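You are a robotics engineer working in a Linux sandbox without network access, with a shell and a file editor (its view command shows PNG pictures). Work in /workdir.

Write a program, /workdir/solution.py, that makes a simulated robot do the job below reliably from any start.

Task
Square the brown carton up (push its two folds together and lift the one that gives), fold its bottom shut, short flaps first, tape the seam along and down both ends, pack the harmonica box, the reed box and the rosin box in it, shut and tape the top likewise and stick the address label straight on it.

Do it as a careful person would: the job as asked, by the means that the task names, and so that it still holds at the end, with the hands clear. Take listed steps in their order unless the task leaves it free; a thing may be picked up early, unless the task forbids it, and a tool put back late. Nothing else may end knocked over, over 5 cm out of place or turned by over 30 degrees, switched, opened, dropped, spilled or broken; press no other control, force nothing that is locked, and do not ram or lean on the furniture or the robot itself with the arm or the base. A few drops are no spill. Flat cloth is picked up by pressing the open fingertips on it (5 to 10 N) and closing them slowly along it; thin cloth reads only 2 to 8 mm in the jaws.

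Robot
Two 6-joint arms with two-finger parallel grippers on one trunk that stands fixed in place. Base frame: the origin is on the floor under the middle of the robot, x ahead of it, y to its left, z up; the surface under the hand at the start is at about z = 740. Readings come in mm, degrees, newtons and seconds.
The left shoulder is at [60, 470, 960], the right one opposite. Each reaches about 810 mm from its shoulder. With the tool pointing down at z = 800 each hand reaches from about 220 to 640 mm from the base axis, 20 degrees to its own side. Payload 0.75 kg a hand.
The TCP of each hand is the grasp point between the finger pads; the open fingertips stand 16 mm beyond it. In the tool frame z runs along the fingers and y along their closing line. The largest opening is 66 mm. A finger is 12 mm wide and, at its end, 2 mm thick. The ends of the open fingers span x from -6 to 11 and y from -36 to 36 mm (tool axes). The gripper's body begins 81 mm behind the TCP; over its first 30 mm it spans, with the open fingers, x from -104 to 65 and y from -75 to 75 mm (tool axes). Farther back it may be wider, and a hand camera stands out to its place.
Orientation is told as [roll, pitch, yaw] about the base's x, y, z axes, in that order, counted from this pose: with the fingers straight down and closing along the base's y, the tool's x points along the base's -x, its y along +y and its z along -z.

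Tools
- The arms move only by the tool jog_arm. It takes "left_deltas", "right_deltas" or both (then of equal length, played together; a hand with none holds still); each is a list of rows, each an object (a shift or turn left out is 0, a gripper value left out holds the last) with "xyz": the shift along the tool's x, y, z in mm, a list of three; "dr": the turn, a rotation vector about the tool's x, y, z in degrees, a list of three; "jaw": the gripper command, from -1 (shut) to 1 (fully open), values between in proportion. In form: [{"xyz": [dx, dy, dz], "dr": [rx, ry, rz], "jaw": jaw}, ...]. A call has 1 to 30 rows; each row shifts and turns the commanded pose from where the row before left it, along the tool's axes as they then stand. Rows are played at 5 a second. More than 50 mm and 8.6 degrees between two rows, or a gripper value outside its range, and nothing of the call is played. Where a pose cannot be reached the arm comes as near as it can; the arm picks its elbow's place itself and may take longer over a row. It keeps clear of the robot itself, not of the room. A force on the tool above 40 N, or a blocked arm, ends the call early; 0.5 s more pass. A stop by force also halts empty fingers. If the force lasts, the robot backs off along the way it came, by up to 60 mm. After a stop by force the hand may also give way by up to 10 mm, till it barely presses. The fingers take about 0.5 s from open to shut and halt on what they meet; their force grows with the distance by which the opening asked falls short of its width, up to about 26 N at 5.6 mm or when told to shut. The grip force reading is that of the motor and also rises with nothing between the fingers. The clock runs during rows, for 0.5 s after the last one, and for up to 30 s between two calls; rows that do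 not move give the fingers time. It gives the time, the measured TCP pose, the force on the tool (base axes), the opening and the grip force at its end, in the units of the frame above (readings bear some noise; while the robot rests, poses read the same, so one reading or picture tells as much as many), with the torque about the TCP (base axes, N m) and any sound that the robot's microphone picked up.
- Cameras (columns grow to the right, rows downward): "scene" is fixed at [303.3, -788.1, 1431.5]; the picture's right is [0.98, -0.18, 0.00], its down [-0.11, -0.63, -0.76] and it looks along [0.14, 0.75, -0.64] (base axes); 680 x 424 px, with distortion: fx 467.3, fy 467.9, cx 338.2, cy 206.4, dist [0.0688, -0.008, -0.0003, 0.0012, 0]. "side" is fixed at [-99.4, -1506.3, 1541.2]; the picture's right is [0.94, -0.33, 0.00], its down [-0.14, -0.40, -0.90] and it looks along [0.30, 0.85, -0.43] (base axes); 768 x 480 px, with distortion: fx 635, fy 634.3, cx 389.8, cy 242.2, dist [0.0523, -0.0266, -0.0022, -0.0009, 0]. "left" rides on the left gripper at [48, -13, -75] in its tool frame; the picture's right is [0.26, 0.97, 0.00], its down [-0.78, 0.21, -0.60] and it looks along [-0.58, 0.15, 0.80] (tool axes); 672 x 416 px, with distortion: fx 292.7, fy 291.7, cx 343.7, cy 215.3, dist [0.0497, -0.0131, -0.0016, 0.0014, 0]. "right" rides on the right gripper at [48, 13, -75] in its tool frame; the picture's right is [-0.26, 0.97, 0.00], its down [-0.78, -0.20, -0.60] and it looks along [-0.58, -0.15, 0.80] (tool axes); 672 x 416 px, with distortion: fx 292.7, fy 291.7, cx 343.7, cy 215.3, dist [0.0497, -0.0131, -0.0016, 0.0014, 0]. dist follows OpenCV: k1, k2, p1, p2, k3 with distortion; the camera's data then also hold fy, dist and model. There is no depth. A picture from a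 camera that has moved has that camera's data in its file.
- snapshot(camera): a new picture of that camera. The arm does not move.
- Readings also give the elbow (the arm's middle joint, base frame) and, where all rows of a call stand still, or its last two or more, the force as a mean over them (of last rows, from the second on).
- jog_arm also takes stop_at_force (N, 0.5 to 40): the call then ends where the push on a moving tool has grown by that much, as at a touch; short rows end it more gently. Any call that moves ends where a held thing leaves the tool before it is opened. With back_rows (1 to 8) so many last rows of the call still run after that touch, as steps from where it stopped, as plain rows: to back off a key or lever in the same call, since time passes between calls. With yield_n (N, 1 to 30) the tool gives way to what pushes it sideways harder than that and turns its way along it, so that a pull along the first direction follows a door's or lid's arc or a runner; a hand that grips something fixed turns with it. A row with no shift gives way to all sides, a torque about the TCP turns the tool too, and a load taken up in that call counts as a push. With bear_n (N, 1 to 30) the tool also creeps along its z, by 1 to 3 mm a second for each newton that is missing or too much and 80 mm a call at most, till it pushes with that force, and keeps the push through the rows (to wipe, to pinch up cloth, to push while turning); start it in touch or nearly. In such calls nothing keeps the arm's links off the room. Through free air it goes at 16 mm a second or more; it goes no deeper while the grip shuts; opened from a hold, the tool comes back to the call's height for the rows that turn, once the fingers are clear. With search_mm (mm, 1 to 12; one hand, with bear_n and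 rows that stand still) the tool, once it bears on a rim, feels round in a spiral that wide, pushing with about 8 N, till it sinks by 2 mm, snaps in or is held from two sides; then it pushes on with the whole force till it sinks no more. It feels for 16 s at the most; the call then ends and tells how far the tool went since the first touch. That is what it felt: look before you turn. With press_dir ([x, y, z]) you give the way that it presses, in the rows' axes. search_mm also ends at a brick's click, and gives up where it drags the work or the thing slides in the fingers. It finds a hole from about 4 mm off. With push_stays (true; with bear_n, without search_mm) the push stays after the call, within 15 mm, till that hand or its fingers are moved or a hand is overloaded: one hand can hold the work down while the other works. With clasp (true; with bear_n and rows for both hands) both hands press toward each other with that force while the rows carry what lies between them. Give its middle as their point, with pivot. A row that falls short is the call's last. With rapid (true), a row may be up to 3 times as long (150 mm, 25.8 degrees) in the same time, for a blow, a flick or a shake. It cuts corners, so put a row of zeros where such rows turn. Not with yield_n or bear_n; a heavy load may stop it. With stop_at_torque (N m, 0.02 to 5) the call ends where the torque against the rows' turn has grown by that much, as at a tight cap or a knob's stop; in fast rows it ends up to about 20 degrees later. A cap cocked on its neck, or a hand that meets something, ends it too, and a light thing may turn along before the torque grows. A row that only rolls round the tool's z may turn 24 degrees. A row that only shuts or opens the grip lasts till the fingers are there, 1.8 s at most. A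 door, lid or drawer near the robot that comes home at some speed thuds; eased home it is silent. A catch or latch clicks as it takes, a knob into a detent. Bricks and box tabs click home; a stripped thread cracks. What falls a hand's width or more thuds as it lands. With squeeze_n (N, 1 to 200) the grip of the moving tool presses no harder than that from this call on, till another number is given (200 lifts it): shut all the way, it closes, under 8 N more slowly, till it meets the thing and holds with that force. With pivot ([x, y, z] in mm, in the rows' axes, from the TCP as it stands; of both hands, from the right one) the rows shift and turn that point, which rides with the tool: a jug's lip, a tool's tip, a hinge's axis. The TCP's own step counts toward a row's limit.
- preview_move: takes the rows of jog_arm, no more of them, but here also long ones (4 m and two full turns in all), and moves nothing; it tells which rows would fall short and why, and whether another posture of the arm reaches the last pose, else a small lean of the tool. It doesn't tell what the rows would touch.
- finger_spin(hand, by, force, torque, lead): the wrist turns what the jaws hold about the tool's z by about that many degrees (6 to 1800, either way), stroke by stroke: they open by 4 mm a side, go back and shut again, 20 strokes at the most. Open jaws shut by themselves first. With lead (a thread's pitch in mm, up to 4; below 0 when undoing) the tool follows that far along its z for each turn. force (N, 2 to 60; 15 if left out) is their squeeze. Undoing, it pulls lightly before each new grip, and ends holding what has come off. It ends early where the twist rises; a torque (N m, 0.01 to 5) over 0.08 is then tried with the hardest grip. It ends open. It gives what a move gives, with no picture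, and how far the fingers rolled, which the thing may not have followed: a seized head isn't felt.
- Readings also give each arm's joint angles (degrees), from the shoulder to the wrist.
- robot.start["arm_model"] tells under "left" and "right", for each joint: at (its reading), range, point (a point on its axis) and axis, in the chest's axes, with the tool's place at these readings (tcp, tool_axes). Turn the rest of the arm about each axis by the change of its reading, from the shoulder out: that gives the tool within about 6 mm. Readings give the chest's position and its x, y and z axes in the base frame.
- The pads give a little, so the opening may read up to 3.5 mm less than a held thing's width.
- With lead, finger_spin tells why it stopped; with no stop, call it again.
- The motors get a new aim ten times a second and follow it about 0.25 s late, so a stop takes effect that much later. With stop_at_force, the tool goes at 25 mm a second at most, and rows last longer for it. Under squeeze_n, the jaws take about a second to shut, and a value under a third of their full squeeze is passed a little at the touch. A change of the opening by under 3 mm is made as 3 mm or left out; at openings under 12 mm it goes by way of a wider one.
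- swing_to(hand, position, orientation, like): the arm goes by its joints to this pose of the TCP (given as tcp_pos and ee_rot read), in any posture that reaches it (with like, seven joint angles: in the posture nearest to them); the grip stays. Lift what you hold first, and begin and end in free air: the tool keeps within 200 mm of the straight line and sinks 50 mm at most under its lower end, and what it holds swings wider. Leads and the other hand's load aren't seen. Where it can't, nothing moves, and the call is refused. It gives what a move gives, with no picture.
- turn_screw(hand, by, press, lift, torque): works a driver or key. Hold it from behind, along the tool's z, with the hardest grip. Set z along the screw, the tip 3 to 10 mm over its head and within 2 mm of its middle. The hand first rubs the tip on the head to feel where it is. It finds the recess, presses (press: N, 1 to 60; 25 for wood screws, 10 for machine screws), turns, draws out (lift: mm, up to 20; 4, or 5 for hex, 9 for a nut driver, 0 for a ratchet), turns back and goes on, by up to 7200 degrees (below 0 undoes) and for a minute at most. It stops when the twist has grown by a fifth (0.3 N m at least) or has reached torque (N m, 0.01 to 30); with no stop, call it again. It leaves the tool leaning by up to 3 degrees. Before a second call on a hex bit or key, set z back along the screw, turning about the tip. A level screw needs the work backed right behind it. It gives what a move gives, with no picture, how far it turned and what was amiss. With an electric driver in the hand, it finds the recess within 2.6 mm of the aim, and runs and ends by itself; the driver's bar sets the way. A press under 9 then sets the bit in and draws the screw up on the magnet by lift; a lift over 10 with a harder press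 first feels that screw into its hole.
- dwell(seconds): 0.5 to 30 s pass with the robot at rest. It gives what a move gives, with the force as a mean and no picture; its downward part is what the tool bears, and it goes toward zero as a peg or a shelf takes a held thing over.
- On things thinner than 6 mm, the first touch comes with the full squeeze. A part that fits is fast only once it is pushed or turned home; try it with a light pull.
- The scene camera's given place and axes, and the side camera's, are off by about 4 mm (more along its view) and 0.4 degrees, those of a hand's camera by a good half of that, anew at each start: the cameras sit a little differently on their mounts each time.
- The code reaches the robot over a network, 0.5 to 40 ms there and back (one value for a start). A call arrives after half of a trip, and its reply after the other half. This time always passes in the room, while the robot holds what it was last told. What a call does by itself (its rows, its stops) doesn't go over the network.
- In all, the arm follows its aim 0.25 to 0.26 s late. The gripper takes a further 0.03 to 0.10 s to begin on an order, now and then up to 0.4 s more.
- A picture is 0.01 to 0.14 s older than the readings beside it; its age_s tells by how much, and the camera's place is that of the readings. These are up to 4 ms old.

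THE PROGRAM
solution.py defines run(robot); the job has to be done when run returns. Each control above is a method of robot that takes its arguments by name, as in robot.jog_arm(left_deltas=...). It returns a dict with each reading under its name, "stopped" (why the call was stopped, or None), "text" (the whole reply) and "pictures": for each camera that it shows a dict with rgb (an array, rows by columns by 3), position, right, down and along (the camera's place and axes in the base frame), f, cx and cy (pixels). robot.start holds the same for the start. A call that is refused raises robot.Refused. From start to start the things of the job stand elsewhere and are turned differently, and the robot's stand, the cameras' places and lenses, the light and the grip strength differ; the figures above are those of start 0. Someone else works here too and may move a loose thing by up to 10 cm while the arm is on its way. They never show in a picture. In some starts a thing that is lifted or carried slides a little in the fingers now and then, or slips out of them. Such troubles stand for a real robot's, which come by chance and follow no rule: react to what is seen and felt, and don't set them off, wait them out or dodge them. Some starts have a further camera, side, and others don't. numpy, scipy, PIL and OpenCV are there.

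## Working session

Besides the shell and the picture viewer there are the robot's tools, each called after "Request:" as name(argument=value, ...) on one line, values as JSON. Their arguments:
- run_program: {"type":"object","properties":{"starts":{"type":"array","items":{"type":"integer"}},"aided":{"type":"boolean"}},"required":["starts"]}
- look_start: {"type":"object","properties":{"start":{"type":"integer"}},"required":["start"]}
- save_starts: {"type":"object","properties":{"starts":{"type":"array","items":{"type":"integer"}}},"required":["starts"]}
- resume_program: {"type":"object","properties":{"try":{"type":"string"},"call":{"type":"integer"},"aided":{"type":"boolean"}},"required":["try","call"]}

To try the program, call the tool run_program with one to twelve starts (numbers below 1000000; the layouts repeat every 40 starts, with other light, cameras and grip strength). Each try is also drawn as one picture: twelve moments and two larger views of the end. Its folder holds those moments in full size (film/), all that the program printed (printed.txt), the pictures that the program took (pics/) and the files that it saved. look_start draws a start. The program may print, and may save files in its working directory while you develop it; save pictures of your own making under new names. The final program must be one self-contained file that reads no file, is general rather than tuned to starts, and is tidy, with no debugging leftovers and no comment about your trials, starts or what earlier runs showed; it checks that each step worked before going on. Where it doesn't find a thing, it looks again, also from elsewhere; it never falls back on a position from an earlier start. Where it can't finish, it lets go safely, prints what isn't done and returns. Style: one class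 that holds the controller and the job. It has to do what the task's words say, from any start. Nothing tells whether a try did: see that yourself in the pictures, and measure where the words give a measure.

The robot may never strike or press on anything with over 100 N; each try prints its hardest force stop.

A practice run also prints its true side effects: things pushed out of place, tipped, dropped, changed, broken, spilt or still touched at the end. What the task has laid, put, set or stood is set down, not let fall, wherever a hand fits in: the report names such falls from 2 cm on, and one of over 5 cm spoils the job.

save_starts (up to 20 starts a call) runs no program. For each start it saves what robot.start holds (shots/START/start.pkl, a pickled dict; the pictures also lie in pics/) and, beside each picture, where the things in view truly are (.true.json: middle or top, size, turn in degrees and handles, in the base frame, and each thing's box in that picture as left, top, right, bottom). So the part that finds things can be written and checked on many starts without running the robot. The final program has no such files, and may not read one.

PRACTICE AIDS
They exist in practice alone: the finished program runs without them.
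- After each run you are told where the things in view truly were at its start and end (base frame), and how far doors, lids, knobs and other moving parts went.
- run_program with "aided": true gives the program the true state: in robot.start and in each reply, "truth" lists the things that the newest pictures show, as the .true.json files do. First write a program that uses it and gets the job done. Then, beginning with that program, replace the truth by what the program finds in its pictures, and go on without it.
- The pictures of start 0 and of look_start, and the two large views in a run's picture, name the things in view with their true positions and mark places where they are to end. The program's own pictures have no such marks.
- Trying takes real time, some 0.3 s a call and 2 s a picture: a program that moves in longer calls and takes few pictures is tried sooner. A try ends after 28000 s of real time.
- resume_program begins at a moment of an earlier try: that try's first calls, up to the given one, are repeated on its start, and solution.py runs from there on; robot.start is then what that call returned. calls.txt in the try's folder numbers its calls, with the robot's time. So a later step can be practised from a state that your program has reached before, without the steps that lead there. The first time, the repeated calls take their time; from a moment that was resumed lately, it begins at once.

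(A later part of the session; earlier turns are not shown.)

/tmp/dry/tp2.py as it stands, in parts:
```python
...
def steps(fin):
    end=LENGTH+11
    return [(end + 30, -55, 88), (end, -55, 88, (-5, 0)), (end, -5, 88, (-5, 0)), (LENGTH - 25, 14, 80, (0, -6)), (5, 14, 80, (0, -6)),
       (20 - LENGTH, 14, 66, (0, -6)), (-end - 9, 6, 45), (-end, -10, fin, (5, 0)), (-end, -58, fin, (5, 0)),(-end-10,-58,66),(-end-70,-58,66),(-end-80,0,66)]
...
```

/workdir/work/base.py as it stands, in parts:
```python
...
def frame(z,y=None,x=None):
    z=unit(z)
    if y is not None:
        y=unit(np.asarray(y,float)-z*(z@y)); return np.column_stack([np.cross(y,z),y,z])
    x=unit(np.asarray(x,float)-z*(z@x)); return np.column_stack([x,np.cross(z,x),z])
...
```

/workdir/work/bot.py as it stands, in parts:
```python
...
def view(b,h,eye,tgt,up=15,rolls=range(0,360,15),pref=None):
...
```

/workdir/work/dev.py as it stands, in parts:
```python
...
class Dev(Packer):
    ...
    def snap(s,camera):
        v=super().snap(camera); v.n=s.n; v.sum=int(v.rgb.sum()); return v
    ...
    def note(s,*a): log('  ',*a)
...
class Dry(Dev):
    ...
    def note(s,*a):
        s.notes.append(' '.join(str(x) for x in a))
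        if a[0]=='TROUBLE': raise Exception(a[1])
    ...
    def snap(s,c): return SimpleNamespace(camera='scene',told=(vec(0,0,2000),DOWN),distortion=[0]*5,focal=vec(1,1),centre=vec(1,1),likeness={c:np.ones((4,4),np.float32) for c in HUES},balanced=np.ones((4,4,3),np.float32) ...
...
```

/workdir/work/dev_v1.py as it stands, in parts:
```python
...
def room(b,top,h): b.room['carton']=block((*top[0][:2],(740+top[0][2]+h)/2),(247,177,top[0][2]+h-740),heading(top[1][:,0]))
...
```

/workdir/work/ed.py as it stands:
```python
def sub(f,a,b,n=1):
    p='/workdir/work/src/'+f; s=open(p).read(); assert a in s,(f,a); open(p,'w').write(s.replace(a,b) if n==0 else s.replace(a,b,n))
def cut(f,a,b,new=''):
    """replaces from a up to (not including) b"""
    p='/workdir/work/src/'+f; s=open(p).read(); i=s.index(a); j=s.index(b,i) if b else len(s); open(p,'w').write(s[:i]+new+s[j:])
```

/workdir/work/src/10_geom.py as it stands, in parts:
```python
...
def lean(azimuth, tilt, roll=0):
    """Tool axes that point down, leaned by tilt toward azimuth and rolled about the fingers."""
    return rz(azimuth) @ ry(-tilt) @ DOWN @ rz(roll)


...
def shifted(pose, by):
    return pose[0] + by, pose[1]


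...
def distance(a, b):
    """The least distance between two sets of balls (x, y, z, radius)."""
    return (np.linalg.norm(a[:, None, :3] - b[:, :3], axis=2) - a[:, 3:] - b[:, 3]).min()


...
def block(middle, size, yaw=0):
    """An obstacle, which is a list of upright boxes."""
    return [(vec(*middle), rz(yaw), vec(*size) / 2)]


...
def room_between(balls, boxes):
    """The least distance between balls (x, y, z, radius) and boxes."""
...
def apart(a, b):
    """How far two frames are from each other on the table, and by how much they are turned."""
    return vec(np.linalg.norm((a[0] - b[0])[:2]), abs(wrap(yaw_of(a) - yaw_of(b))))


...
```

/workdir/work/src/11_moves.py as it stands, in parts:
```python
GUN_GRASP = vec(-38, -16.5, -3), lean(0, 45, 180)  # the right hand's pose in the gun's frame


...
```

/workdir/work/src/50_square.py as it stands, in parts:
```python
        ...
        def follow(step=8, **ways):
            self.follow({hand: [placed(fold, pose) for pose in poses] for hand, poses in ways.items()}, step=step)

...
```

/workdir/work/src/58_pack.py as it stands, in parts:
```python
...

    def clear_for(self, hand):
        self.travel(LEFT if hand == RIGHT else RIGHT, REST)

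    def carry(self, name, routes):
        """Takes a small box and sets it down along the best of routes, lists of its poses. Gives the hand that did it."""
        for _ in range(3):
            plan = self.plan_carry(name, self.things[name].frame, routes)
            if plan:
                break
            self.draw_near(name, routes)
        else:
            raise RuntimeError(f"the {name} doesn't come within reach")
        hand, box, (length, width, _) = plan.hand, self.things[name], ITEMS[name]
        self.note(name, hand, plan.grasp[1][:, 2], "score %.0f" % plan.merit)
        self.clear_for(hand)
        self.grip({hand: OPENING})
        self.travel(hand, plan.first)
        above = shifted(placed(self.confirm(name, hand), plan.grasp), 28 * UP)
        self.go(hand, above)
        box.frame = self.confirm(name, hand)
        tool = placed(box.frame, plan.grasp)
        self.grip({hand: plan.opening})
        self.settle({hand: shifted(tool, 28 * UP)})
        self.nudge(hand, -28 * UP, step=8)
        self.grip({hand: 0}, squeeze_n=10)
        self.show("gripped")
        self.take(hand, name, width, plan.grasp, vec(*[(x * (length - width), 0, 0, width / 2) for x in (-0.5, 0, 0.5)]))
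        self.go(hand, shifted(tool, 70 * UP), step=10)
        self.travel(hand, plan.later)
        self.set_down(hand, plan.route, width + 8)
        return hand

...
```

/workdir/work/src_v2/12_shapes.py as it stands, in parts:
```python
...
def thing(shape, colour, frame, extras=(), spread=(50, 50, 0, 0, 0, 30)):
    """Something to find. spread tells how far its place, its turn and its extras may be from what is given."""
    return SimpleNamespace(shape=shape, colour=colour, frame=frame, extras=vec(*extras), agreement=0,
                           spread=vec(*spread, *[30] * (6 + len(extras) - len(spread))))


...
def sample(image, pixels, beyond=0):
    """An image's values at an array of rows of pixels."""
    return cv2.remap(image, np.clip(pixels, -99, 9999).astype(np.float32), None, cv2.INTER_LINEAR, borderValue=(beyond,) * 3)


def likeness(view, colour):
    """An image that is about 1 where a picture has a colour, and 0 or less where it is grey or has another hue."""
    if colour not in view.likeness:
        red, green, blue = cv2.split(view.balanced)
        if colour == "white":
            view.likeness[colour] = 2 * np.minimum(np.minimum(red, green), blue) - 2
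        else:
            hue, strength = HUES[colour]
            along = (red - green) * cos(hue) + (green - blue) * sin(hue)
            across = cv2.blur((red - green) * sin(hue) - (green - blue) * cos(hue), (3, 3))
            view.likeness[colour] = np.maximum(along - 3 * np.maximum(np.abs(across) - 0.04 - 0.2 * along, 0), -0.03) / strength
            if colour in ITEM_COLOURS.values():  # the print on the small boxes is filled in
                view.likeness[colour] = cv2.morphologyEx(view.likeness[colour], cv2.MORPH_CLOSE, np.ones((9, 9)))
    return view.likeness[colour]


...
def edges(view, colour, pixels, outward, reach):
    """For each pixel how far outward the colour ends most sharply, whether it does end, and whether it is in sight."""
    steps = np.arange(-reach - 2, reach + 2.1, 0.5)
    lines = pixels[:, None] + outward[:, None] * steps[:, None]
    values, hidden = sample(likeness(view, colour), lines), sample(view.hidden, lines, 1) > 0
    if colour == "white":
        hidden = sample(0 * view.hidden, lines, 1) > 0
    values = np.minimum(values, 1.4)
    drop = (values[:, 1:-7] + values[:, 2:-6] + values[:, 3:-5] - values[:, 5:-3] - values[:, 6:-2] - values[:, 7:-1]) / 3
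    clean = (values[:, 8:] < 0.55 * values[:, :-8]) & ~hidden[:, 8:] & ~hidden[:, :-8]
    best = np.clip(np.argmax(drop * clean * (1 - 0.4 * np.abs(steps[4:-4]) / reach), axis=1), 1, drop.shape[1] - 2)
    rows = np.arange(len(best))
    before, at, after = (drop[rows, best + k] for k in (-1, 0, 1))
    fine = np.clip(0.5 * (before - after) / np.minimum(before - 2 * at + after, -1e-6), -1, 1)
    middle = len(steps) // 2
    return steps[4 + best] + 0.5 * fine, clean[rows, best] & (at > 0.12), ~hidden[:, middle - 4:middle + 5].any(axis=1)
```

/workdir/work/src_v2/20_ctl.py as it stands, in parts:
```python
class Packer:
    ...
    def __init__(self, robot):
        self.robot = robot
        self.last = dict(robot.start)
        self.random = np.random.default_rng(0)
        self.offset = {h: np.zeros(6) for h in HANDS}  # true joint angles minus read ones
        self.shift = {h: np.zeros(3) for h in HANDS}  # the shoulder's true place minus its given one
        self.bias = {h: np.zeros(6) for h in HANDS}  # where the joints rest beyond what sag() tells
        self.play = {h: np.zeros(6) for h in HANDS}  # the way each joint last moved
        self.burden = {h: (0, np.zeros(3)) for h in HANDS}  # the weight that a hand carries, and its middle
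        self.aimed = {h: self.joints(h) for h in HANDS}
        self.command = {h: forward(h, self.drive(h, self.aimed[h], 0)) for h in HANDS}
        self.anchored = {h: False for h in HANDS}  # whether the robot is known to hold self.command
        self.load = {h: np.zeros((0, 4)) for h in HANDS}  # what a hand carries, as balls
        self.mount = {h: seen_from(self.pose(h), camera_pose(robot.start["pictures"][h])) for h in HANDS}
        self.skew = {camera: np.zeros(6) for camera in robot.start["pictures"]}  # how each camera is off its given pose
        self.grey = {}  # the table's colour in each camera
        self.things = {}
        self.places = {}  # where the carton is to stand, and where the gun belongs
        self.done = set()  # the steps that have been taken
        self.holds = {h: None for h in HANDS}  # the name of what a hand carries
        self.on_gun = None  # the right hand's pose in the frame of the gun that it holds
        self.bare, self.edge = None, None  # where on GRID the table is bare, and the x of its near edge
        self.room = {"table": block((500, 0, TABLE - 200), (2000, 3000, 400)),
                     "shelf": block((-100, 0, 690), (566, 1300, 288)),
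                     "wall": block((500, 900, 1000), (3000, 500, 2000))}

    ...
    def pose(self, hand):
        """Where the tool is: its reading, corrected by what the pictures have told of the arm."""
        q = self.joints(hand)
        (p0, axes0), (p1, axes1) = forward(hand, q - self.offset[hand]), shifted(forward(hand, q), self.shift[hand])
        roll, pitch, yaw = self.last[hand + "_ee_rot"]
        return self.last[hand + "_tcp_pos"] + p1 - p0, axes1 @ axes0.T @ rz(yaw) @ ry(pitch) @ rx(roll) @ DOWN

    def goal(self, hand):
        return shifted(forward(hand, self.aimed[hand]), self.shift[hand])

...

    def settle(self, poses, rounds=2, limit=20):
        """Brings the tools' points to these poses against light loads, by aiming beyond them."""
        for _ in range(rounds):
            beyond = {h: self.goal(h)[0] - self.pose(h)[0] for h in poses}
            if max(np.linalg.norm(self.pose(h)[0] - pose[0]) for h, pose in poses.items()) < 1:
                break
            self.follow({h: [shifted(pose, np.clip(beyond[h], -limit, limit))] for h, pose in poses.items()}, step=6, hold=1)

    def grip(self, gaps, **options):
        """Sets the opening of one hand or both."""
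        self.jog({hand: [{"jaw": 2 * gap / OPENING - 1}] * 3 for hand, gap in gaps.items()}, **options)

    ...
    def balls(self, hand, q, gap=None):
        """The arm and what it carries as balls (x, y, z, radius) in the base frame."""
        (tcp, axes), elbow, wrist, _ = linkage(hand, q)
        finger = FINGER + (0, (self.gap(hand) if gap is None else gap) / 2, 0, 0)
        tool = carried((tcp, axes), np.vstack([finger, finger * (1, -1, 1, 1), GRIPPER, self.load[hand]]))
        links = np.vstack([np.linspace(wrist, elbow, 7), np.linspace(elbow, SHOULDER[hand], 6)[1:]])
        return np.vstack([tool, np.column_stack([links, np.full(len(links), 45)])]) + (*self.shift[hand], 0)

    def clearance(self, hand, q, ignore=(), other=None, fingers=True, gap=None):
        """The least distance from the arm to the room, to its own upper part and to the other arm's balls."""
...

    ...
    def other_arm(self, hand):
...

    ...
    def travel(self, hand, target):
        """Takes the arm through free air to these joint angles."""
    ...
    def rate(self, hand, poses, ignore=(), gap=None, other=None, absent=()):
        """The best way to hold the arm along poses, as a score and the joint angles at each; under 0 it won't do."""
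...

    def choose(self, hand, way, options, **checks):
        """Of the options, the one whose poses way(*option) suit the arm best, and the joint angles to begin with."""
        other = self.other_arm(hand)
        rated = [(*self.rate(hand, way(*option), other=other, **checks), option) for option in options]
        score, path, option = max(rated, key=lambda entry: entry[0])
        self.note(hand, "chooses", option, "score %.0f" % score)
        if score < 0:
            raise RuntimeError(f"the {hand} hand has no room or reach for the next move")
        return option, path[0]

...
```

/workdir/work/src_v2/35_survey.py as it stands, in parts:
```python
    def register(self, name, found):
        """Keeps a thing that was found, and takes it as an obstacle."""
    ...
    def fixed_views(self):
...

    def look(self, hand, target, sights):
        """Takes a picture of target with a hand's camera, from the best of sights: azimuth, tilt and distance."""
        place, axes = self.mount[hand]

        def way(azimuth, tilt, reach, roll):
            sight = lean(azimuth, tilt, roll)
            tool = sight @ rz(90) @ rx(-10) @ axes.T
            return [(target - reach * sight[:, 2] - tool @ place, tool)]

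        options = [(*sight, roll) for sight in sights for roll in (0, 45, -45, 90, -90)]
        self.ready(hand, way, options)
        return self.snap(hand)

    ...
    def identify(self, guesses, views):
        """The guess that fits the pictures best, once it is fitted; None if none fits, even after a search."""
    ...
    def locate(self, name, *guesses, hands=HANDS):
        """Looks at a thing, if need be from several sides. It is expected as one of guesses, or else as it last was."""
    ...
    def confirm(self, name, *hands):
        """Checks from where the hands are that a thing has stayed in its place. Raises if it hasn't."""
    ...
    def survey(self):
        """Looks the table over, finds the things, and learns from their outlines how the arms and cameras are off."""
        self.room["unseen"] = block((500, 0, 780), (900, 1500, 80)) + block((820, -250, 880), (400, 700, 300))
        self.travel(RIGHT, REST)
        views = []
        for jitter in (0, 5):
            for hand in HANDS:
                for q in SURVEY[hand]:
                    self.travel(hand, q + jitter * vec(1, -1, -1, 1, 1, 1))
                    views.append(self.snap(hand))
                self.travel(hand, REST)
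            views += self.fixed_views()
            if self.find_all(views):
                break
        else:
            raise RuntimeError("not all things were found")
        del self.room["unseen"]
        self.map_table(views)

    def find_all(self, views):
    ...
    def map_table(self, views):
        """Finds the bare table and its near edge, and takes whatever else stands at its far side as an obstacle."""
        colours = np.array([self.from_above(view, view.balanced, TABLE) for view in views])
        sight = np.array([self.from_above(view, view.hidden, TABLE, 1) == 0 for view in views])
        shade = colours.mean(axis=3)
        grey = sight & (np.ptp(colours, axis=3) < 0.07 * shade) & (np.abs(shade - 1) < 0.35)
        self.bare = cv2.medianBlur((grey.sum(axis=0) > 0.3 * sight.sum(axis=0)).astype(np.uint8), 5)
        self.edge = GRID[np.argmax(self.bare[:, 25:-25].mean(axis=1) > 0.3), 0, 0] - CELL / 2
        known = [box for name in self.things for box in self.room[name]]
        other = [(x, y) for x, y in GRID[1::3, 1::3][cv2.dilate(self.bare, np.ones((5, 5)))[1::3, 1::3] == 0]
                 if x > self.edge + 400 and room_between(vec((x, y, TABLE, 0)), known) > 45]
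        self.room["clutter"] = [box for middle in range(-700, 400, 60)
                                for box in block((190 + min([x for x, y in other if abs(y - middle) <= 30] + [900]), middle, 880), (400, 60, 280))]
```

```bash
cd /workdir/work/src; cat 80_label.py 90_job.py; cd ..; cat dev.py dry.py dryall; nproc; free -m
```

```text
    # ---- The label

    def label_hold(self):
        """The straightest way to pinch the label for which the left hand has room on the feeder and over the carton, or None."""
        label, top = self.things["label"].frame, self.things["carton"].frame
        for azimuth in (0, -20, 20, -40):
            holds = list(itertools.product((azimuth,), (65, 55), (90, -90)))
            if (self.best_score(LEFT, lambda *hold: peeling(label, *hold), holds, ignore=("label",), gap=22) > 3
                    and self.best_score(LEFT, lambda *hold: laying(top, azimuth, *hold), itertools.product((1, -1), (90, -90)), ignore=("carton",)) > 5):
                return holds
        return None

    def clear_feeder(self):
        """Drags the shut carton to where it leaves the left hand room in front of the feeder."""
        carton = self.things["carton"]
        for by in sorted(itertools.product(range(-60, 61, 20), range(-120, 41, 20)), key=lambda by: math.hypot(*by)):
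            goal = shifted(carton.frame, (*by, 0))
            rim = carried(goal, rim_of(LENGTH, BREADTH, (-50,)))
            self.register("carton", thing(carton.shape, "brown", shifted(goal, (4, 8, 0)), carton.extras))
            fits = rim[:, 0].min() > max(self.edge - 40, 195) and room_between(rim, self.obstacles("carton", "table")) > 8 and self.label_hold()
            self.register("carton", carton)
            if fits:
                return self.drag("carton", goal, [UP])
        raise RuntimeError("there is no room in front of the feeder")

    def take_label(self):
        """Pinches the end of the label that overhangs the feeder, and peels it off."""
        label = self.locate("label", hands=(LEFT,)).frame
        if not self.label_hold():
            self.clear_feeder()
        self.clear_for(LEFT)
        self.grip({LEFT: 22})
        poses, hold = self.ready_one(LEFT, lambda *hold: peeling(label, *hold), self.label_hold() or (), ignore=("label",))
        self.go(LEFT, poses[1], step=8)
        self.confirm("label")
        self.settle({LEFT: poses[1]})
        self.nudge(LEFT, poses[2][0] - poses[1][0], step=6)
        self.show("at label", ("left",))
        self.grip({LEFT: 0}, squeeze_n=200)
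        self.show("pinched", ("left",))
        self.go(LEFT, *poses[3:], step=6)
        self.holds[LEFT], self.grasp[LEFT] = "label", seen_from(label, poses[2])
        self.show("peeled", ("left", "scene", "side"))

    def stick_label(self):
        """Lays the label lengthwise on a long flap, holds it there while the left hand lets go, and rubs it down."""
        top, azimuth = self.things["carton"].frame, heading(self.grasp[LEFT][1][:, 2])

        def rub(hold, x, y=0, height=0, force=0):
            return pressing(RIGHT, placed(top, tip_at((x, 43 * side + y, 2 + height), lean(*hold))), -force * UP)

        self.load[LEFT] = vec((2, 0, 50, 25), (2, 0, 85, 25))
        self.go(LEFT, shifted(self.goal(LEFT), (top[0][2] + 130 - self.goal(LEFT)[0][2]) * UP))
        self.load[LEFT] = np.zeros((0, 4))
        poses, (side, _) = self.ready_one(LEFT, lambda *hold: laying(top, azimuth, *hold), itertools.product((1, -1), (90, -90)), ignore=("carton",))
        self.confirm("carton")
        self.go(LEFT, poses[1])
        self.settle({LEFT: poses[1]})
        self.show("over", ("left", "scene", "side"))
        self.nudge(LEFT, poses[2][0] - poses[1][0], step=5)
        self.holds[LEFT] = None
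        self.done.add("stick the label on")
        self.grip({RIGHT: 0})
        _, hold = self.ready_one(RIGHT, lambda *hold: [rub(hold, 25, 0, 50), rub(hold, 25)],
                                 itertools.product((90, 135, 180), (35,), (0, 90, -90, 180)), ignore=("carton",))
        self.go(RIGHT, rub(hold, 25), rub(hold, 25, force=6), step=6)
        self.show("pressed", ("left", "scene"))
        self.grip({LEFT: 10})
        self.go(LEFT, *poses[3:5], step=4)
        self.go(LEFT, poses[5])
        self.show("let go", ("left", "scene"))
        above = self.steady(top, -105, -30 * side, (0, -25, 25))
        strokes = ((-48, 0), (-48, 27), (48, 27), (48, -27), (-48, -27), (-48, -13), (48, -13), (48, 13), (-40, 13))
        self.go(RIGHT, *[rub(hold, x, y, force=4) for x, y in strokes], step=8)
        self.follow({LEFT: [above], RIGHT: [rub(hold, *strokes[-1], 60)]})
        self.show("rubbed", ("left", "scene"))
        self.review()

    # ---- The job

    def next_step(self):
        """What is to be done next as the things were last seen: its name, a method and its arguments. None when all is done."""
        carton = self.things["carton"]
        if carton.shape is flat_shape:
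            flat = self.squaring_place()
            if flat is None or self.gun_room(TAPING_GRASP) < 3:
                return "move the gun aside", self.move_gun_aside
            zones = self.zones(flat)
            for name in ITEMS:
                if room_between(self.footprint(name, self.things[name].frame), zones) < 0:
                    return f"put the {name} aside", self.park, name, zones
            if flat is not carton.frame:
                return "slide the flat carton clear", self.slide_flat, flat
        if carton.shape is flat_shape or carton.shape is tube_shape and carton.extras[0] < 80:
            return "square the carton", self.square_up
        if carton.shape is tube_shape:
            return "stand the carton up", self.stand_up
        end = "top" if carton.shape is upright_shape else "bottom"
        if f"tape the {end}" not in self.done:
            return self.closing_step(end)
        if end == "bottom":
            return "turn the carton over", self.turn_over
        if "stick the label on" not in self.done:
            return ("stick the label on", self.stick_label) if self.holds[LEFT] else ("take the label", self.take_label)
        if any(apart(self.things["gun"].frame, self.home) > (20, 12)):
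            return "put the gun back", self.move_gun, self.home
        return None

    def closing_step(self, end):
        """The next step with the carton standing and this end of it up."""
        carton = self.things["carton"]
        near, right, far, left = carton.extras
        place = self.packing_place() if end == "top" and min(near, far) < 22 else self.taping_place()
        if any(apart(carton.frame, place) > (35, 9)) and min(near, far) < 75:
            return f"move the carton for work on its {end}", self.tow, place
        for name in ITEMS:
            if end == "top" and f"pack the {name}" not in self.done:
                return f"pack the {name}", self.pack, name
        if min(right, left) < 75:
            return f"fold the short {end} flaps", self.fold_short
        for name, side, angle in (("far", 1, far), ("near", -1, near)):
            if angle < 22:
                return f"fold the {name} {end} flap", self.fold_long, side
        if self.gun_room(TAPING_GRASP) < 1:
            return "move the gun aside", self.move_gun_aside
        return f"tape the {end}", self.tape

    def work(self):
        """Takes step after step, and tries a step that has failed anew after a fresh look."""
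        tried = []
        self.survey()
        for name, method, *arguments in iter(self.next_step, None):
            if tried.count(name) == 4:
                raise RuntimeError(f"it didn't manage to {name}")
            tried.append(name)
            self.stage(name)
            try:
                method(*arguments)
                self.done.add(name)
            except RuntimeError as trouble:
                print(f"Couldn't {name}: {trouble}.")
                self.note("TROUBLE", trouble)
                self.let_go()
                for other in ("gun", *ITEMS):
                    if other in name:
                        self.locate(other, hands=(RIGHT if other == "gun" else LEFT,))
                self.review()
        for hand in HANDS:
            self.travel(hand, REST)

    def let_go(self):
        """Takes the hands off the work, and puts back the gun or the box that they hold."""
        for hand in HANDS:
            if self.holds[hand] not in (None, "label") and self.gap(hand) < 12:
                self.register(self.holds[hand], self.things[self.holds[hand]])
                self.unload(hand)
            if not self.holds[hand] and self.gap(hand) < 56:
                self.grip({hand: self.gap(hand) + 10}, squeeze_n=200)
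            pose = self.pose(hand)
            for away in (shifted(backed(pose, 40), 30 * UP), shifted(pose, 40 * UP), backed(pose, 30)):
                if self.chain({hand: [away]}, self.aimed, 8, 5):
                    self.go(hand, away, step=8)
                    break
        for hand in HANDS:
            if self.holds[hand] not in (None, "label"):
                self.put_back(hand)


def run(robot):
    Packer(robot).work()
import sys,os,pickle,time,traceback,glob
sys.path.insert(0,'/workdir/work')
os.system('cat %s/*.py > job_copy.py'%os.environ.get('SRC','/workdir/work/src')); sys.path.insert(0,os.getcwd())
from job_copy import *
import job_copy
np.set_printoptions(suppress=True,linewidth=200,precision=1)
LOG=open('log.txt','w')
def log(*a): print(*a,file=LOG,flush=True)
def fr(p): return '(%.0f,%.0f,%.0f)'%(*p[0][:2],yaw_of(p)) if p else 'NONE'
TN={'gun':'blue tape gun','label':'address label','carton':'brown carton'}
def true_frame(T,name,like):
    """true frame and extras of a thing, given the truth and the thing as believed"""
    t=T.get(TN.get(name,name))
    if not t: return None
    c=vec(*t['centre']); near=lambda yaw,per:yaw_of(like.frame)+wrap(yaw-yaw_of(like.frame),per); z=like.frame[0][2]
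    if name=='gun': return level(*c[:2],z,t['yaw']),()
    if name=='label': return level(*c[:2],z,near(t['yaw']+90,180)),()
    if name in ITEMS: return level(*c[:2],z,near(t['yaw'],180)),()
    now=lambda k:T.get(k,{}).get('now',np.nan)
    if like.shape is flat_shape: return level(*(c+rz(t['yaw'])@vec(85,0,0))[:2],z,t['yaw']),()
    if like.shape is tube_shape: return level(*c[:2],z,t['yaw']),(np.nanmax([now('left wall'),now('right wall'),-1]),)
    yaw=near(t['yaw'],180); ax=rz(yaw); s=1 if (like.frame[0]-c)@ax[:,1]>0 else -1
    end='top' if like.shape is upright_shape else 'bottom'
    ab=('front','back')[::s]; lw=T.get('left wall') or T.get('left %s flap'%end); rw=T.get('right wall') or T.get('right %s flap'%end)
    lr=('left','right')
    if lw and (vec(*lw['centre'])-c)@ax[:,0]>0 or rw and (vec(*rw['centre'])-c)@ax[:,0]<0: lr=lr[::-1]
    return level(*(c+s*86.7*ax[:,1])[:2],z,yaw),tuple(now('%s %s flap'%(k,end)) for k in (ab[0],lr[1],ab[1],lr[0]))
class Dev(Packer):
    fix=True   # replace bad perception by the truth
    stop_at=None; quiet=False
    def __init__(s,robot,state=None):
        s.n=0; s.truth={}; s.k=0; s.ncase=0
        if state:
            super().__init__(FakeRobot(1)); s.robot=robot
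            if not state.startswith('/'):
                r,n=state.split('/'); state=glob.glob(f'/workdir/runs/{r}*/{n}.pkl')[0]
            s.__dict__.update(pickle.load(open(state,'rb'))); s.resumed=True
        else: super().__init__(robot); s.resumed=False
    def survey(s):
        if s.resumed: return
        t0=time.time(); super().survey(); log('SURVEY t=%.0f'%s.last['clock'],'edge',s.edge,s.end,'off',s.offset['left'],s.offset['right'],'real %.0f'%(time.time()-t0))
        for n,t in s.things.items(): s.compare('survey',n,t)
    def compare(s,tag,name,t):
        tf=true_frame(s.truth,name,t)
        if not tf: log('   ',tag,name,fr(t.frame),t.extras,'a%.2f'%t.agreement,'no truth'); return False
        e=vec(*(t.frame[0]-tf[0][0])[:2],wrap(yaw_of(t.frame)-yaw_of(tf[0]))); ee=t.extras-vec(*tf[1]); tr=s.truth[TN.get(name,name)]
        bad=np.abs(e).max()>7 or len(ee) and np.nanmax(np.abs(np.append(ee,0)))>9
        log('   ',tag,name,t.shape.__name__[:6] if name=='carton' else '',fr(tf[0]),vec(*tf[1]) if len(ee) else '','err',e,ee.round() if len(ee) else '','a%.2f'%t.agreement,'tilt',tr['tilt'],'BAD' if bad else '')
        if bad and s.fix: t.frame=tf[0]; t.extras=np.where(np.isnan(vec(*tf[1])),t.extras,vec(*tf[1]))
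        return bad
    def save(s,name):
        d={k:v for k,v in s.__dict__.items() if k not in('robot','debug')}; d['last']={k:v for k,v in s.last.items() if k not in('pictures','truth')}
        import copy
        d['things']={n:SimpleNamespace(**{**vars(t),'shape':None if n in ITEMS else t.shape}) for n,t in s.things.items()}
        pickle.dump(d,open(name+'.pkl','wb'))
    def stage(s,name):
        for n in ITEMS:
            if s.things[n].shape is None: s.things[n].shape=box_shape(ITEMS[n])
        s.k+=1; s.save('s%d'%s.k); log('== s%d #%d t=%.0f %s %s'%(s.k,s.n,s.last['clock'],time.strftime('%H:%M'),name))
        if s.stop_at and s.stop_at in name: raise SystemExit
    def call(s,name,**k):
        s.n+=1; r=super().call(name,**k)
        if r.get('stopped'): log('  STOP #%d'%s.n,r['stopped'][:160])
        for ln in r.get('text','').splitlines():
            if 'heard' in ln.lower() and 'rip' not in ln: log('  SOUND #%d'%s.n,ln[:200])
        if name=='snapshot': s.truth.update({t['name'].replace('brown carton ',''):t for t in r.get('truth',[])})
        return r
    def snap(s,camera):
        v=super().snap(camera); v.n=s.n; v.sum=int(v.rgb.sum()); return v
    def identify(s,guesses,views,*a,**k):
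        s.ncase+=1
        case=dict(guesses=[{**vars(g),'shape':g.shape.__name__} for g in guesses],views=[{k:v for k,v in vars(v).items() if k in('camera','told','distortion','focal','centre','read','n','sum')} for v in views],
                  cal={k:getattr(s,k) for k in('offset','shift','skew','grey')},truth=s.truth,name=s.seeking)
        pickle.dump(case,open('case%03d.pkl'%s.ncase,'wb'))
        r=super().identify(guesses,views,*a,**k); tag='case%d/%d'%(s.ncase,len(views))
        if r is None:
            log('   ',tag,s.seeking,'NOT FOUND')
            if s.fix:
                g=guesses[0]; r=thing(g.shape,g.colour,g.frame,g.extras); s.compare('guess',s.seeking,r)
        else: s.compare(tag,s.seeking,r)
        return r
    def locate(s,name,*a,**k): s.seeking=name; s.truth={}; return super().locate(name,*a,**k)
    def confirm(s,name,*a,**k): s.seeking=name; s.truth={}; return super().confirm(name,*a,**k)
    def note(s,*a): log('  ',*a)
    def say(s,tag='',hs=HANDS):
        log(tag,'#%d'%s.n,*['%s p%s e%s F%s g%.1f'%(h[0].upper(),s.pose(h)[0].round().astype(int),s.miss(h).round().astype(int),np.round(s.last[h+'_force']).astype(int),s.gap(h)) for h in hs])
    def show(s,tag='',cams=('scene',),hs=HANDS):
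        s.truth={}
        for c in cams: s.call('snapshot',camera=c if c in s.skew else 'scene')
        s.say(tag,hs); T=s.truth; c=T.get('brown carton',{})
        log('     carton',c.get('centre'),c.get('yaw'),c.get('tilt'),' '.join('%s=%d'%(''.join(w[0] for w in k.split()),t['now']) for k,t in sorted(T.items()) if 'now' in t and t['now'] and k!='back wall'),
            *[(k[:5],t['centre'],t['yaw'],t['tilt']) for k,t in T.items() if k.endswith(s.holds[LEFT] or '#') or k.endswith(s.holds[RIGHT] or '#')])
    def roller(s,top):
        p,R=s.pose(RIGHT); r=p+R@((ROLLER-s.grasp[RIGHT][0])@s.grasp[RIGHT][1]); log('     roller',(r-top[0])@top[1])
    def go_on(s):
        try: s.work(); log('FINISHED t=%.0f'%s.last['clock'])
        except SystemExit: log('STOPPED')
        except Exception: log('FAILED',traceback.format_exc()[-900:])
        s.show('end',('scene','side'))
class FakeRobot:
    Refused=KeyError
    def __init__(s,i=1): s.start=pickle.load(open(f'/workdir/shots/{i}/start.pkl','rb'))
def why(b,hand,poses,ignore=('carton',),other=None,gap=None,absent=()):
    out=[]
    if not all(inverse(hand,p) for p in poses): return 'unreach %s'%[(i,round(np.linalg.norm(p[0]-HAND*p[1][:,2]-SHOULDER[hand]))) for i,p in enumerate(poses) if not inverse(hand,p)]
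    for first in inverse(hand,poses[0]):
        f=b.chain({hand:poses[1:]},{hand:first},60,15)
        if not f: out.append('jump'); continue
        P=np.array(f[0][hand]); names=list(b.room)
        cl={n:min(b.clearance(hand,q,[m for m in names if m!=n],None,False,gap) for q in P) for n in names if n not in ignore}
        cl['self']=min(b.clearance(hand,q,names,None,False,gap) for q in P)-.01
        if other is not None: cl['other']=min(b.clearance(hand,q,names,other,False,gap) for q in P)
        n=min(cl,key=cl.get)
        out.append('q4 %d..%d q5 %d..%d q6 %d..%d q3>%d q2<%d %s %d first %d'%(P[:,3].min(),P[:,3].max(),P[:,4].min(),P[:,4].max(),P[:,5].min(),P[:,5].max(),P[:,2].min(),P[:,1].max(),n,cl[n],b.clearance(hand,first,absent,other,True,gap)))
    return out
def _ready(s,way,options,common=((),),**k):
    try: return Packer.ready(s,way,options,common,**k)
    except RuntimeError:
        for hand in options:
            kk={'ignore':(),'other':s.other_arm(hand) if len(options)==1 else None,**k}
            for o in sorted([(*c,*o) for c in common for o in options[hand]],key=lambda o:-s.rate(hand,way(hand,*o),**kk)[0])[:3]: s.note('WHY',hand,o,why(s,hand,way(hand,*o),**kk))
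        raise
Dev.ready=_ready
class Dry(Dev):
    def call(s,name,**k):
        for h in HANDS:
            rows=k.get(h+'_deltas') or [{}]
            if 'jaw' in rows[-1]: s.last[h+'_finger_gap']=(rows[-1]['jaw']+1)*33
            q=s.aimed[h]-s.offset[h]; p,R=forward(h,q); s.last[h+'_joint angles']=np.insert(q,2,0); s.last[h+'_tcp_pos']=p
            s.last[h+'_ee_rot']=Rotation.from_matrix(R@DOWN.T).as_euler('xyz',degrees=True)
        s.last['clock']+=k.get('seconds',.5)+.2*max(len(k.get(h+'_deltas',[])) for h in HANDS); s.n+=1
        return {'stopped':None}
    def swing(s,hand,target): s.aimed[hand]=target; return Packer.swing(s,hand,target)
    def note(s,*a):
        s.notes.append(' '.join(str(x) for x in a))
        if a[0]=='TROUBLE': raise Exception(a[1])
    def stage(s,name): s.notes.append('== '+name); s.at=name
    def show(s,*a,**k): pass
    def roller(s,*a): pass
    def snap(s,c): return SimpleNamespace(camera='scene',told=(vec(0,0,2000),DOWN),distortion=[0]*5,focal=vec(1,1),centre=vec(1,1),likeness={c:np.ones((4,4),np.float32) for c in HUES},balanced=np.ones((4,4,3),np.float32))
    def survey(s): pass
    def check_grip(s,*a): pass
    def touch_table(s,*a): pass
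    def identify(s,guesses,views,*a,**k): return guesses[0]
import sys,os; os.makedirs('/tmp/dry%d'%os.getpid(),exist_ok=True); os.chdir('/tmp/dry%d'%os.getpid()); sys.path.insert(0,'/workdir/work')
from dev import *
L=pickle.load(open('/workdir/work/layouts.pkl','rb'))
def setup(i,cls=Dry):
    b=cls(FakeRobot(i)); b.notes=[]; l=L[i]; f='/workdir/work/surv_%d.pkl'%i
    if os.path.exists(f):
        d=pickle.load(open(f,'rb')); l={**l,**d['frames']}; b.edge=d['edge']; b.room['clutter']=d['room']['clutter']
    else:
        b.edge=min(l['edge'],295)-3; b.room['clutter']=block((b.edge+440+200,-280,880),(400,480,280))
    b.end=max(l['left'],385); b.home=l['gun']
    b.register('carton',thing(flat_shape,'brown',level(*l['carton'][0][:2],TABLE,yaw_of(l['carton']))))
    b.register('gun',thing(gun_shape,'blue',l['gun'])); b.register('label',thing(label_shape,'white',l['label']))
    for n in ITEMS: b.register(n,thing(box_shape(ITEMS[n]),ITEM_COLOURS[n],l[n]))
    for h in HANDS: b.aimed[h]=REST.copy()
    b.call('x')
    return b
if __name__=='__main__':
  for i in eval(sys.argv[1]):
    t0=time.time(); b=setup(i)
    try: b.work(); r='OK'
    except Exception as e: r='FAIL at %s: %s'%(b.at,e)+('' if type(e) is Exception else traceback.format_exc()[-600:])
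    sc=[int(n.split('score ')[1].split('.')[0]) for n in b.notes if 'score ' in n]
    print(i,r,'t=%.0f calls %d cpu %.0f'%(b.last['clock'],b.n,time.time()-t0),'min score',min(sc or [0]),flush=True)
    if len(sys.argv)>2: print('\n'.join(b.notes))
    elif r!='OK': print('\n'.join('     '+n[:230] for n in b.notes[-7:] if 'WHY' in n))
#!/bin/bash
cd /workdir/work; export OMP_NUM_THREADS=1 OPENBLAS_NUM_THREADS=1
(python3 dry.py "list(${1:-range(40)})[::2]" > /tmp/d1.txt 2>&1 & python3 dry.py "list(${1:-range(40)})[1::2]" > /tmp/d2.txt 2>&1; wait)
cat /tmp/d1.txt /tmp/d2.txt | grep " OK " | awk '{printf "%s(%s) ",$1,$NF}'; echo; cat /tmp/d1.txt /tmp/d2.txt | grep -v "^Couldn\| OK \|^$" | cut -c1-220
2
               total        used        free      shared  buff/cache   available
Mem:            3984         229        3841          13          75        3755
Swap:              0           0           0
```

```bash
cd /workdir/work; cat > /tmp/e1.py <<'EOF'
import sys; sys.path.insert(0,'/workdir/work')
from ed import *
sub('11_moves.py','''GUN_GRASP = vec(-38, -16.5, -3), lean(0, 45, 180)  # the right hand's pose in the gun's frame
''','''# The right hand's poses in the gun's frame.
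TAPING_GRASP = vec(-38, -16.5, -3), lean(0, 45, 180)
MOVING_GRASP = vec(-38, -16.5, -3), lean(0, 33, 0)
''')
sub('12_shapes.py','''spread=vec(*spread, *[30] * (6 + len(extras) - len(spread))))''','''spread=vec(*spread, *[25 * (len(extras) == 1 or angle < 75) for angle in extras]))''')
sub('12_shapes.py','''    if colour == "white":
        hidden = sample(0 * view.hidden, lines, 1) > 0
''','''    barred = sample(0 * view.hidden, lines, 1) > 0 if colour == "white" or reach <= 3 else hidden
''')
sub('12_shapes.py','''& ~hidden[:, 8:] & ~hidden[:, :-8]''','''& ~barred[:, 8:] & ~barred[:, :-8]''')
sub('12_shapes.py','''    middle = len(steps) // 2
    return steps[4 + best] + 0.5 * fine, clean[rows, best] & (at > 0.12), ~hidden[:, middle - 4:middle + 5].any(axis=1)''','''    away, found, middle = steps[4 + best] + 0.5 * fine, clean[rows, best] & (at > 0.12), len(steps) // 2
    return away, found, ~hidden[:, middle - 4:middle + 5].any(axis=1) | found & (np.abs(away) < 1.5)''')
cut('20_ctl.py','''        self.places = {}''','''        self.room = {''','''        self.hoped = []  # how the carton may be after the step in hand
        self.done = set()  # the steps that have been taken
        self.holds = {h: None for h in HANDS}  # the name of what a hand carries
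        self.grasp = {}  # a hand's pose in the frame of what it carries
        self.home = None  # where the gun belongs
        self.edge, self.end = None, None  # the x of the table's near edge, and the y of its left end
''')
cut('20_ctl.py','''    def settle(''','''    def grip(''','''    def settle(self, poses, rounds=2, axes=(1, 1, 1)):
        """Brings the tools' points to those of these poses, along the base's axes named, by aiming beyond them."""
        for _ in range(rounds):
            lacks = {h: (pose[0] - self.pose(h)[0]) * axes for h, pose in poses.items()}
            if max(np.linalg.norm(lack) for lack in lacks.values()) < 1:
                break
            aims = {h: np.clip(self.goal(h)[0] + lacks[h], pose[0] - 20, pose[0] + 20) for h, pose in poses.items()}
            self.follow({h: [shifted(self.goal(h), (aims[h] - self.goal(h)[0]) * axes)] for h in poses}, step=6, hold=1)

''')
cut('20_ctl.py','''    def choose(''',None,'''    def best_score(self, hand, way, options=((),), **checks):
        return max(self.rate(hand, way(*option), **checks)[0] for option in options)

    def ready(self, way, options, common=((),), **checks):
        """Takes one arm or both to the beginning of those poses way(hand, *common option, *own option) that suit them
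        best and keep them apart. Gives these poses and their options, by hands."""
        def rated(hand, shared):
            other = self.other_arm(hand) if len(options) == 1 else None
            entries = [(*self.rate(hand, way(hand, *shared, *own), other=other, **checks), (*shared, *own)) for own in options[hand]]
            return [SimpleNamespace(hand=hand, score=score, first=path[0], option=option, balls=[self.balls(hand, q) for q in path])
                    for score, path, option in sorted(entries, key=lambda entry: -entry[0])[:8] if score >= 0]

        def merit(plans):
            rooms = [distance(a, b) - 5 for a, b in zip(plans[0].balls, plans[1].balls)] if plans[1:] else []
            return min([plan.score for plan in plans] + rooms) + 0.01 * sum(plan.score for plan in plans)

        choices = [plans for shared in common for plans in itertools.product(*[rated(hand, shared) for hand in options])]
        plans = max(choices, key=merit, default=None)
        if plans is None or merit(plans) < 0:
            raise RuntimeError("there is no room or reach for the next move")
        self.note("chosen", *[(plan.hand, plan.option) for plan in plans], "score %.0f" % merit(plans))
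        if plans[1:] and self.clearance(plans[0].hand, plans[0].first, tuple(self.room), self.other_arm(plans[0].hand)) < 40:
            self.clear_for(plans[0].hand)
        for plan in plans:
            self.travel(plan.hand, plan.first)
        return {plan.hand: way(plan.hand, *plan.option) for plan in plans}, {plan.hand: plan.option for plan in plans}

    def ready_one(self, hand, way, options=((),), **checks):
        ways, chosen = self.ready(lambda _, *option: way(*option), {hand: list(options)}, **checks)
        return ways[hand], chosen[hand]

    def clear_for(self, hand):
        """Takes the other arm out of the way."""
        self.travel(LEFT if hand == RIGHT else RIGHT, REST)
''')
cut('58_pack.py','''    def clear_for(''','''    def carry(''')
sub('35_survey.py','self.ready(hand, way, options)','self.ready_one(hand, way, options)')
cut('35_survey.py','''    def confirm(''','''    def survey(''','''    def confirm(self, name, *hands, like=None):
        """Checks from where the hands are that a thing has stayed in its place, and gives this. Raises if it hasn't."""
        known = like or self.things[name]
        found = self.identify([known], [self.snap(hand) for hand in hands] + self.fixed_views())
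        if found and any(apart(found.frame, known.frame) > (12, 8)):
            self.register(name, found)
            raise RuntimeError(f"the {name} has moved")
        return (found or known).frame

    def hope_for(self, shape=None, frame=None, extras=None):
        """Notes a way in which the step in hand may leave the carton."""
        now = self.things["carton"]
        self.hoped.append(thing(shape or now.shape, "brown", frame or now.frame, now.extras if extras is None else extras))

    def review(self):
        """Looks at what has become of the carton."""
        hoped, self.hoped = self.hoped, []
        self.locate("carton", *hoped, self.things["carton"])

''')
sub('35_survey.py','''        self.map_table(views)
''','''        self.home = self.things["gun"].frame
        self.map_table(views)
''')
cut('35_survey.py','''        self.bare = cv2''',None,'''        bare = cv2.medianBlur((grey.sum(axis=0) > 0.3 * sight.sum(axis=0)).astype(np.uint8), 5)
        first = np.argmax(bare[:, 25:-25].mean(axis=1) > 0.3)
        self.edge = GRID[first, 0, 0] - CELL / 2
        self.end = GRID[0, bare[first + 3:first + 50].mean(axis=0) > 0.4, 1].max(initial=385)
        known = [box for name in self.things for box in self.room[name]]
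        other = [(x, y) for x, y in GRID[1::3, 1::3][cv2.dilate(bare, np.ones((5, 5)))[1::3, 1::3] == 0]
                 if x > self.edge + 400 and room_between(vec((x, y, TABLE, 0)), known) > 45]
        self.room["clutter"] = [box for middle in range(-700, 461, 60)
                                for box in block((190 + min([x for x, y in other if abs(y - middle) <= 30] + [900]), middle, 880), (400, 60, 280))]
''')
sub('50_square.py',"x","x")
EOF
python3 /tmp/e1.py; timeout 500 python3 dry.py "[1]" v
```

```text
1 OK t=1099 calls 379 cpu 7 min score 8
== put the reed box aside
reed box left [ 0.2  0.  -1. ] score 31
== put the harmonica box aside
harmonica box left [ 0.2  0.  -1. ] score 25
== slide the flat carton clear
chosen ('right', (array([ 0.,  0., 10.]), 0, 0)) score 32
chosen ('left', (-65.61094374591296, 35, 470, -90)) score 33
chosen ('right', (50.857198932430585, 35, 470, 45)) score 32
== square the carton
chosen ('left', (90,)) score 11
chosen ('right', ()) score 8
chosen ('right', (90,)) score 30
chosen ('left', (-66.38429054148963, 48, 470, -90)) score 32
chosen ('right', (17.665918765574546, 35, 470, 45)) score 32
== stand the carton up
chosen ('left', (-70, 40, 0)) score 14
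chosen ('left', (-62.27269389234362, 48, 470, -90)) score 33
chosen ('right', (31.49128375337981, 48, 470, 45)) score 33
== fold the short bottom flaps
chosen ('left', (42, 180)) ('right', (30, 180)) score 10
chosen ('left', (-77.27269389234363, 48, 470, 90)) score 32
chosen ('right', (31.49128375337981, 35, 470, 90)) score 31
== fold the far bottom flap
chosen ('left', (85, 0)) score 26
chosen ('left', (-77.27269389234363, 48, 470, 90)) score 30
chosen ('right', (31.49128375337981, 35, 470, 90)) score 35
== fold the near bottom flap
chosen ('left', (75, 0)) score 26
chosen ('left', (-47.27269389234362, 48, 470, -90)) score 31
chosen ('right', (31.49128375337981, 35, 470, 90)) score 35
== tape the bottom
chosen ('left', (35, 0)) ('right', (25, 0)) score 25
chosen ('right', ()) score 13
taping score 13.875129979596917
chosen ('left', (-45, 60, 0)) score 30
chosen ('right', ()) score 17
chosen ('left', (-77.27269389234363, 48, 470, 0)) score 32
chosen ('right', (31.49128375337981, 35, 470, 90)) score 31
chosen ('left', (-75.0, 40, 300, 45)) score 33
tape left top [1. 1.] [1. 1.]
tape left end [1. 1.] [1. 1.]
chosen ('right', (105.0, 55, 300, -90)) score 32
tape right top [1. 1.] [1. 1.]
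tape right end [1. 1.] [1. 1.]
== turn the carton over
chosen ('left', (array([ 95., -45.,   1.]), 13, 90)) ('right', (array([ 95., -45.,   1.]), 13, 90)) score 22
chosen ('left', (-62.62229722866828, 35, 470, 90)) score 33
chosen ('right', (37.65065095535941, 35, 470, 90)) score 33
chosen ('left', (1, -18)) ('right', (1, -18)) score 15
chosen ('left', (-76.89864869403823, 48, 470, 0)) score 30
chosen ('right', (72.0947570770121, 48, 470, 0)) score 31
== pack the reed box
reed box left [ 0.2  0.  -1. ] score 9
inside reed box 6.725113122171946
== pack the harmonica box
harmonica box left [-0.2  0.  -1. ] score 13
inside harmonica box 6.461956521739131
== pack the rosin box
rosin box left [-0.4  0.  -0.9] score 11
inside rosin box 12.01010101010101
== fold the short top flaps
chosen ('left', (42, 180)) ('right', (30, 180)) score 20
chosen ('left', (-46.89864869403823, 35, 470, -90)) score 33
chosen ('right', (42.094757077012105, 35, 470, 90)) score 32
== fold the far top flap
chosen ('left', (75, 0)) score 26
chosen ('left', (-76.89864869403823, 35, 470, 90)) score 30
chosen ('right', (42.094757077012105, 35, 470, 90)) score 35
== fold the near top flap
chosen ('left', (75, 0)) score 26
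chosen ('left', (-46.89864869403823, 35, 470, -90)) score 30
chosen ('right', (42.094757077012105, 35, 470, 90)) score 35
== move the carton for work on its top
chosen ('left', (1, 62, 0)) score 17
chosen ('left', (-62.27269389234362, 48, 470, -90)) score 30
chosen ('right', (31.49128375337981, 35, 470, 90)) score 34
== tape the top
chosen ('left', (35, 0)) ('right', (25, 0)) score 20
chosen ('right', ()) score 13
taping score 13.525125521290752
chosen ('left', (-45, 50, 0)) score 22
chosen ('right', ()) score 17
chosen ('left', (-77.27269389234363, 48, 470, 0)) score 32
chosen ('right', (46.49128375337981, 35, 470, 90)) score 32
chosen ('left', (-75.0, 40, 300, 0)) score 34
tape left top [1. 1.] [1. 1.]
tape left end [1. 1.] [1. 1.]
chosen ('right', (85.0, 55, 300, -90)) score 31
tape right top [1. 1.] [1. 1.]
tape right end [1. 1.] [1. 1.]
== take the label
chosen ('left', (-41.00908690157022, 35, 470, 0)) score 33
chosen ('left', (0, 55, 90)) score 18
== stick the label on
chosen ('left', (-1, 90)) score 13
chosen ('right', (135, 35, 90)) score 32
chosen ('left', (25, 50, 0)) score 31
chosen ('left', (-47.27269389234362, 48, 470, -45)) score 31
chosen ('right', (31.49128375337981, 35, 470, 45)) score 32
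```

```bash
cd /workdir/work; time ./dryall
```

```text
0(9) 2(9) 4(8) 6(8) 10(6) 18(8) 22(7) 24(9) 28(9) 30(7) 32(8) 36(7) 38(8) 1(8) 3(9) 5(9) 7(9) 9(9) 11(9) 13(7) 15(8) 17(9) 27(5) 29(8) 31(8) 33(8) 35(7) 37(7) 
8 FAIL at pack the harmonica box: no hand finds a way to move the harmonica box t=697 calls 243 cpu 22 min score 7
12 FAIL at pack the harmonica box: no hand finds a way to move the harmonica box t=688 calls 240 cpu 12 min score 7
14 FAIL at take the label: there is no room in front of the feeder t=1066 calls 373 cpu 10 min score 8
16 FAIL at pack the harmonica box: no hand finds a way to move the harmonica box t=678 calls 239 cpu 9 min score 7
20 FAIL at pack the reed box: no hand finds a way to move the reed box t=618 calls 202 cpu 15 min score 8
26 FAIL at pack the harmonica box: no hand finds a way to move the harmonica box t=665 calls 226 cpu 11 min score 5
34 FAIL at put the gun back: there is no room or reach for the next move t=1216 calls 427 cpu 13 min score 8
     WHY right () ['q4 57..76 q5 30..35 q6 -133..-111 q3>148 q2<5 shelf -3 first 10', 'q4 -122..-103 q5 -35..-30 q6 46..68 q3>148 q2<5 shelf -3 first 10']
19 FAIL at put the rosin box aside: there is no room for the rosin box t=25 calls 18 cpu 1 min score 35
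21 FAIL at move the gun aside: there is no other place for the gun t=135 calls 75 cpu 42 min score 8
23 FAIL at move the gun aside: there is no room or reach for the next move t=2 calls 2 cpu 0 min score 0
     WHY right () ['q4 12..164 q5 1..8 q6 -167..-14 q3>126 q2<26 table 48 first 39', 'q4 -167..-15 q5 -8..-1 q6 12..165 q3>126 q2<26 table 48 first 39']
25 FAIL at pack the harmonica box: no hand finds a way to move the harmonica box t=655 calls 225 cpu 16 min score 8
39 FAIL at slide the flat carton clear: there is no room or reach for the next move t=111 calls 67 cpu 6 min score 17
     WHY left (array([-180., -112.,   10.]), 0, 0) unreach [(0, 800), (1, 798), (2, 827), (3, 854), (4, 878), (5, 879)]
     WHY left (array([-180., -112.,   10.]), 0, 90) unreach [(0, 798), (1, 797), (2, 826), (3, 852), (4, 876), (5, 878)]
     WHY left (array([-180., -112.,   10.]), 0, -90) unreach [(0, 797), (1, 796), (2, 825), (3, 852), (4, 875), (5, 877)]
     WHY right (array([  69.2, -112. ,   10. ]), 0, 0) ['q4 0..0 q5 45..59 q6 15..16 q3>82 q2<42 label 42 first 42']
     WHY right (array([  69.2, -112. ,   10. ]), 0, -90) ['q4 0..0 q5 45..59 q6 -74..-73 q3>82 q2<42 label 28 first 42']
     WHY right (array([  13.8, -112. ,   10. ]), 13, 0) ['q4 -6..-3 q5 33..45 q6 14..19 q3>85 q2<41 label 31 first 39']
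real	4m4.579s
user	7m0.526s
sys	0m0.349s
```

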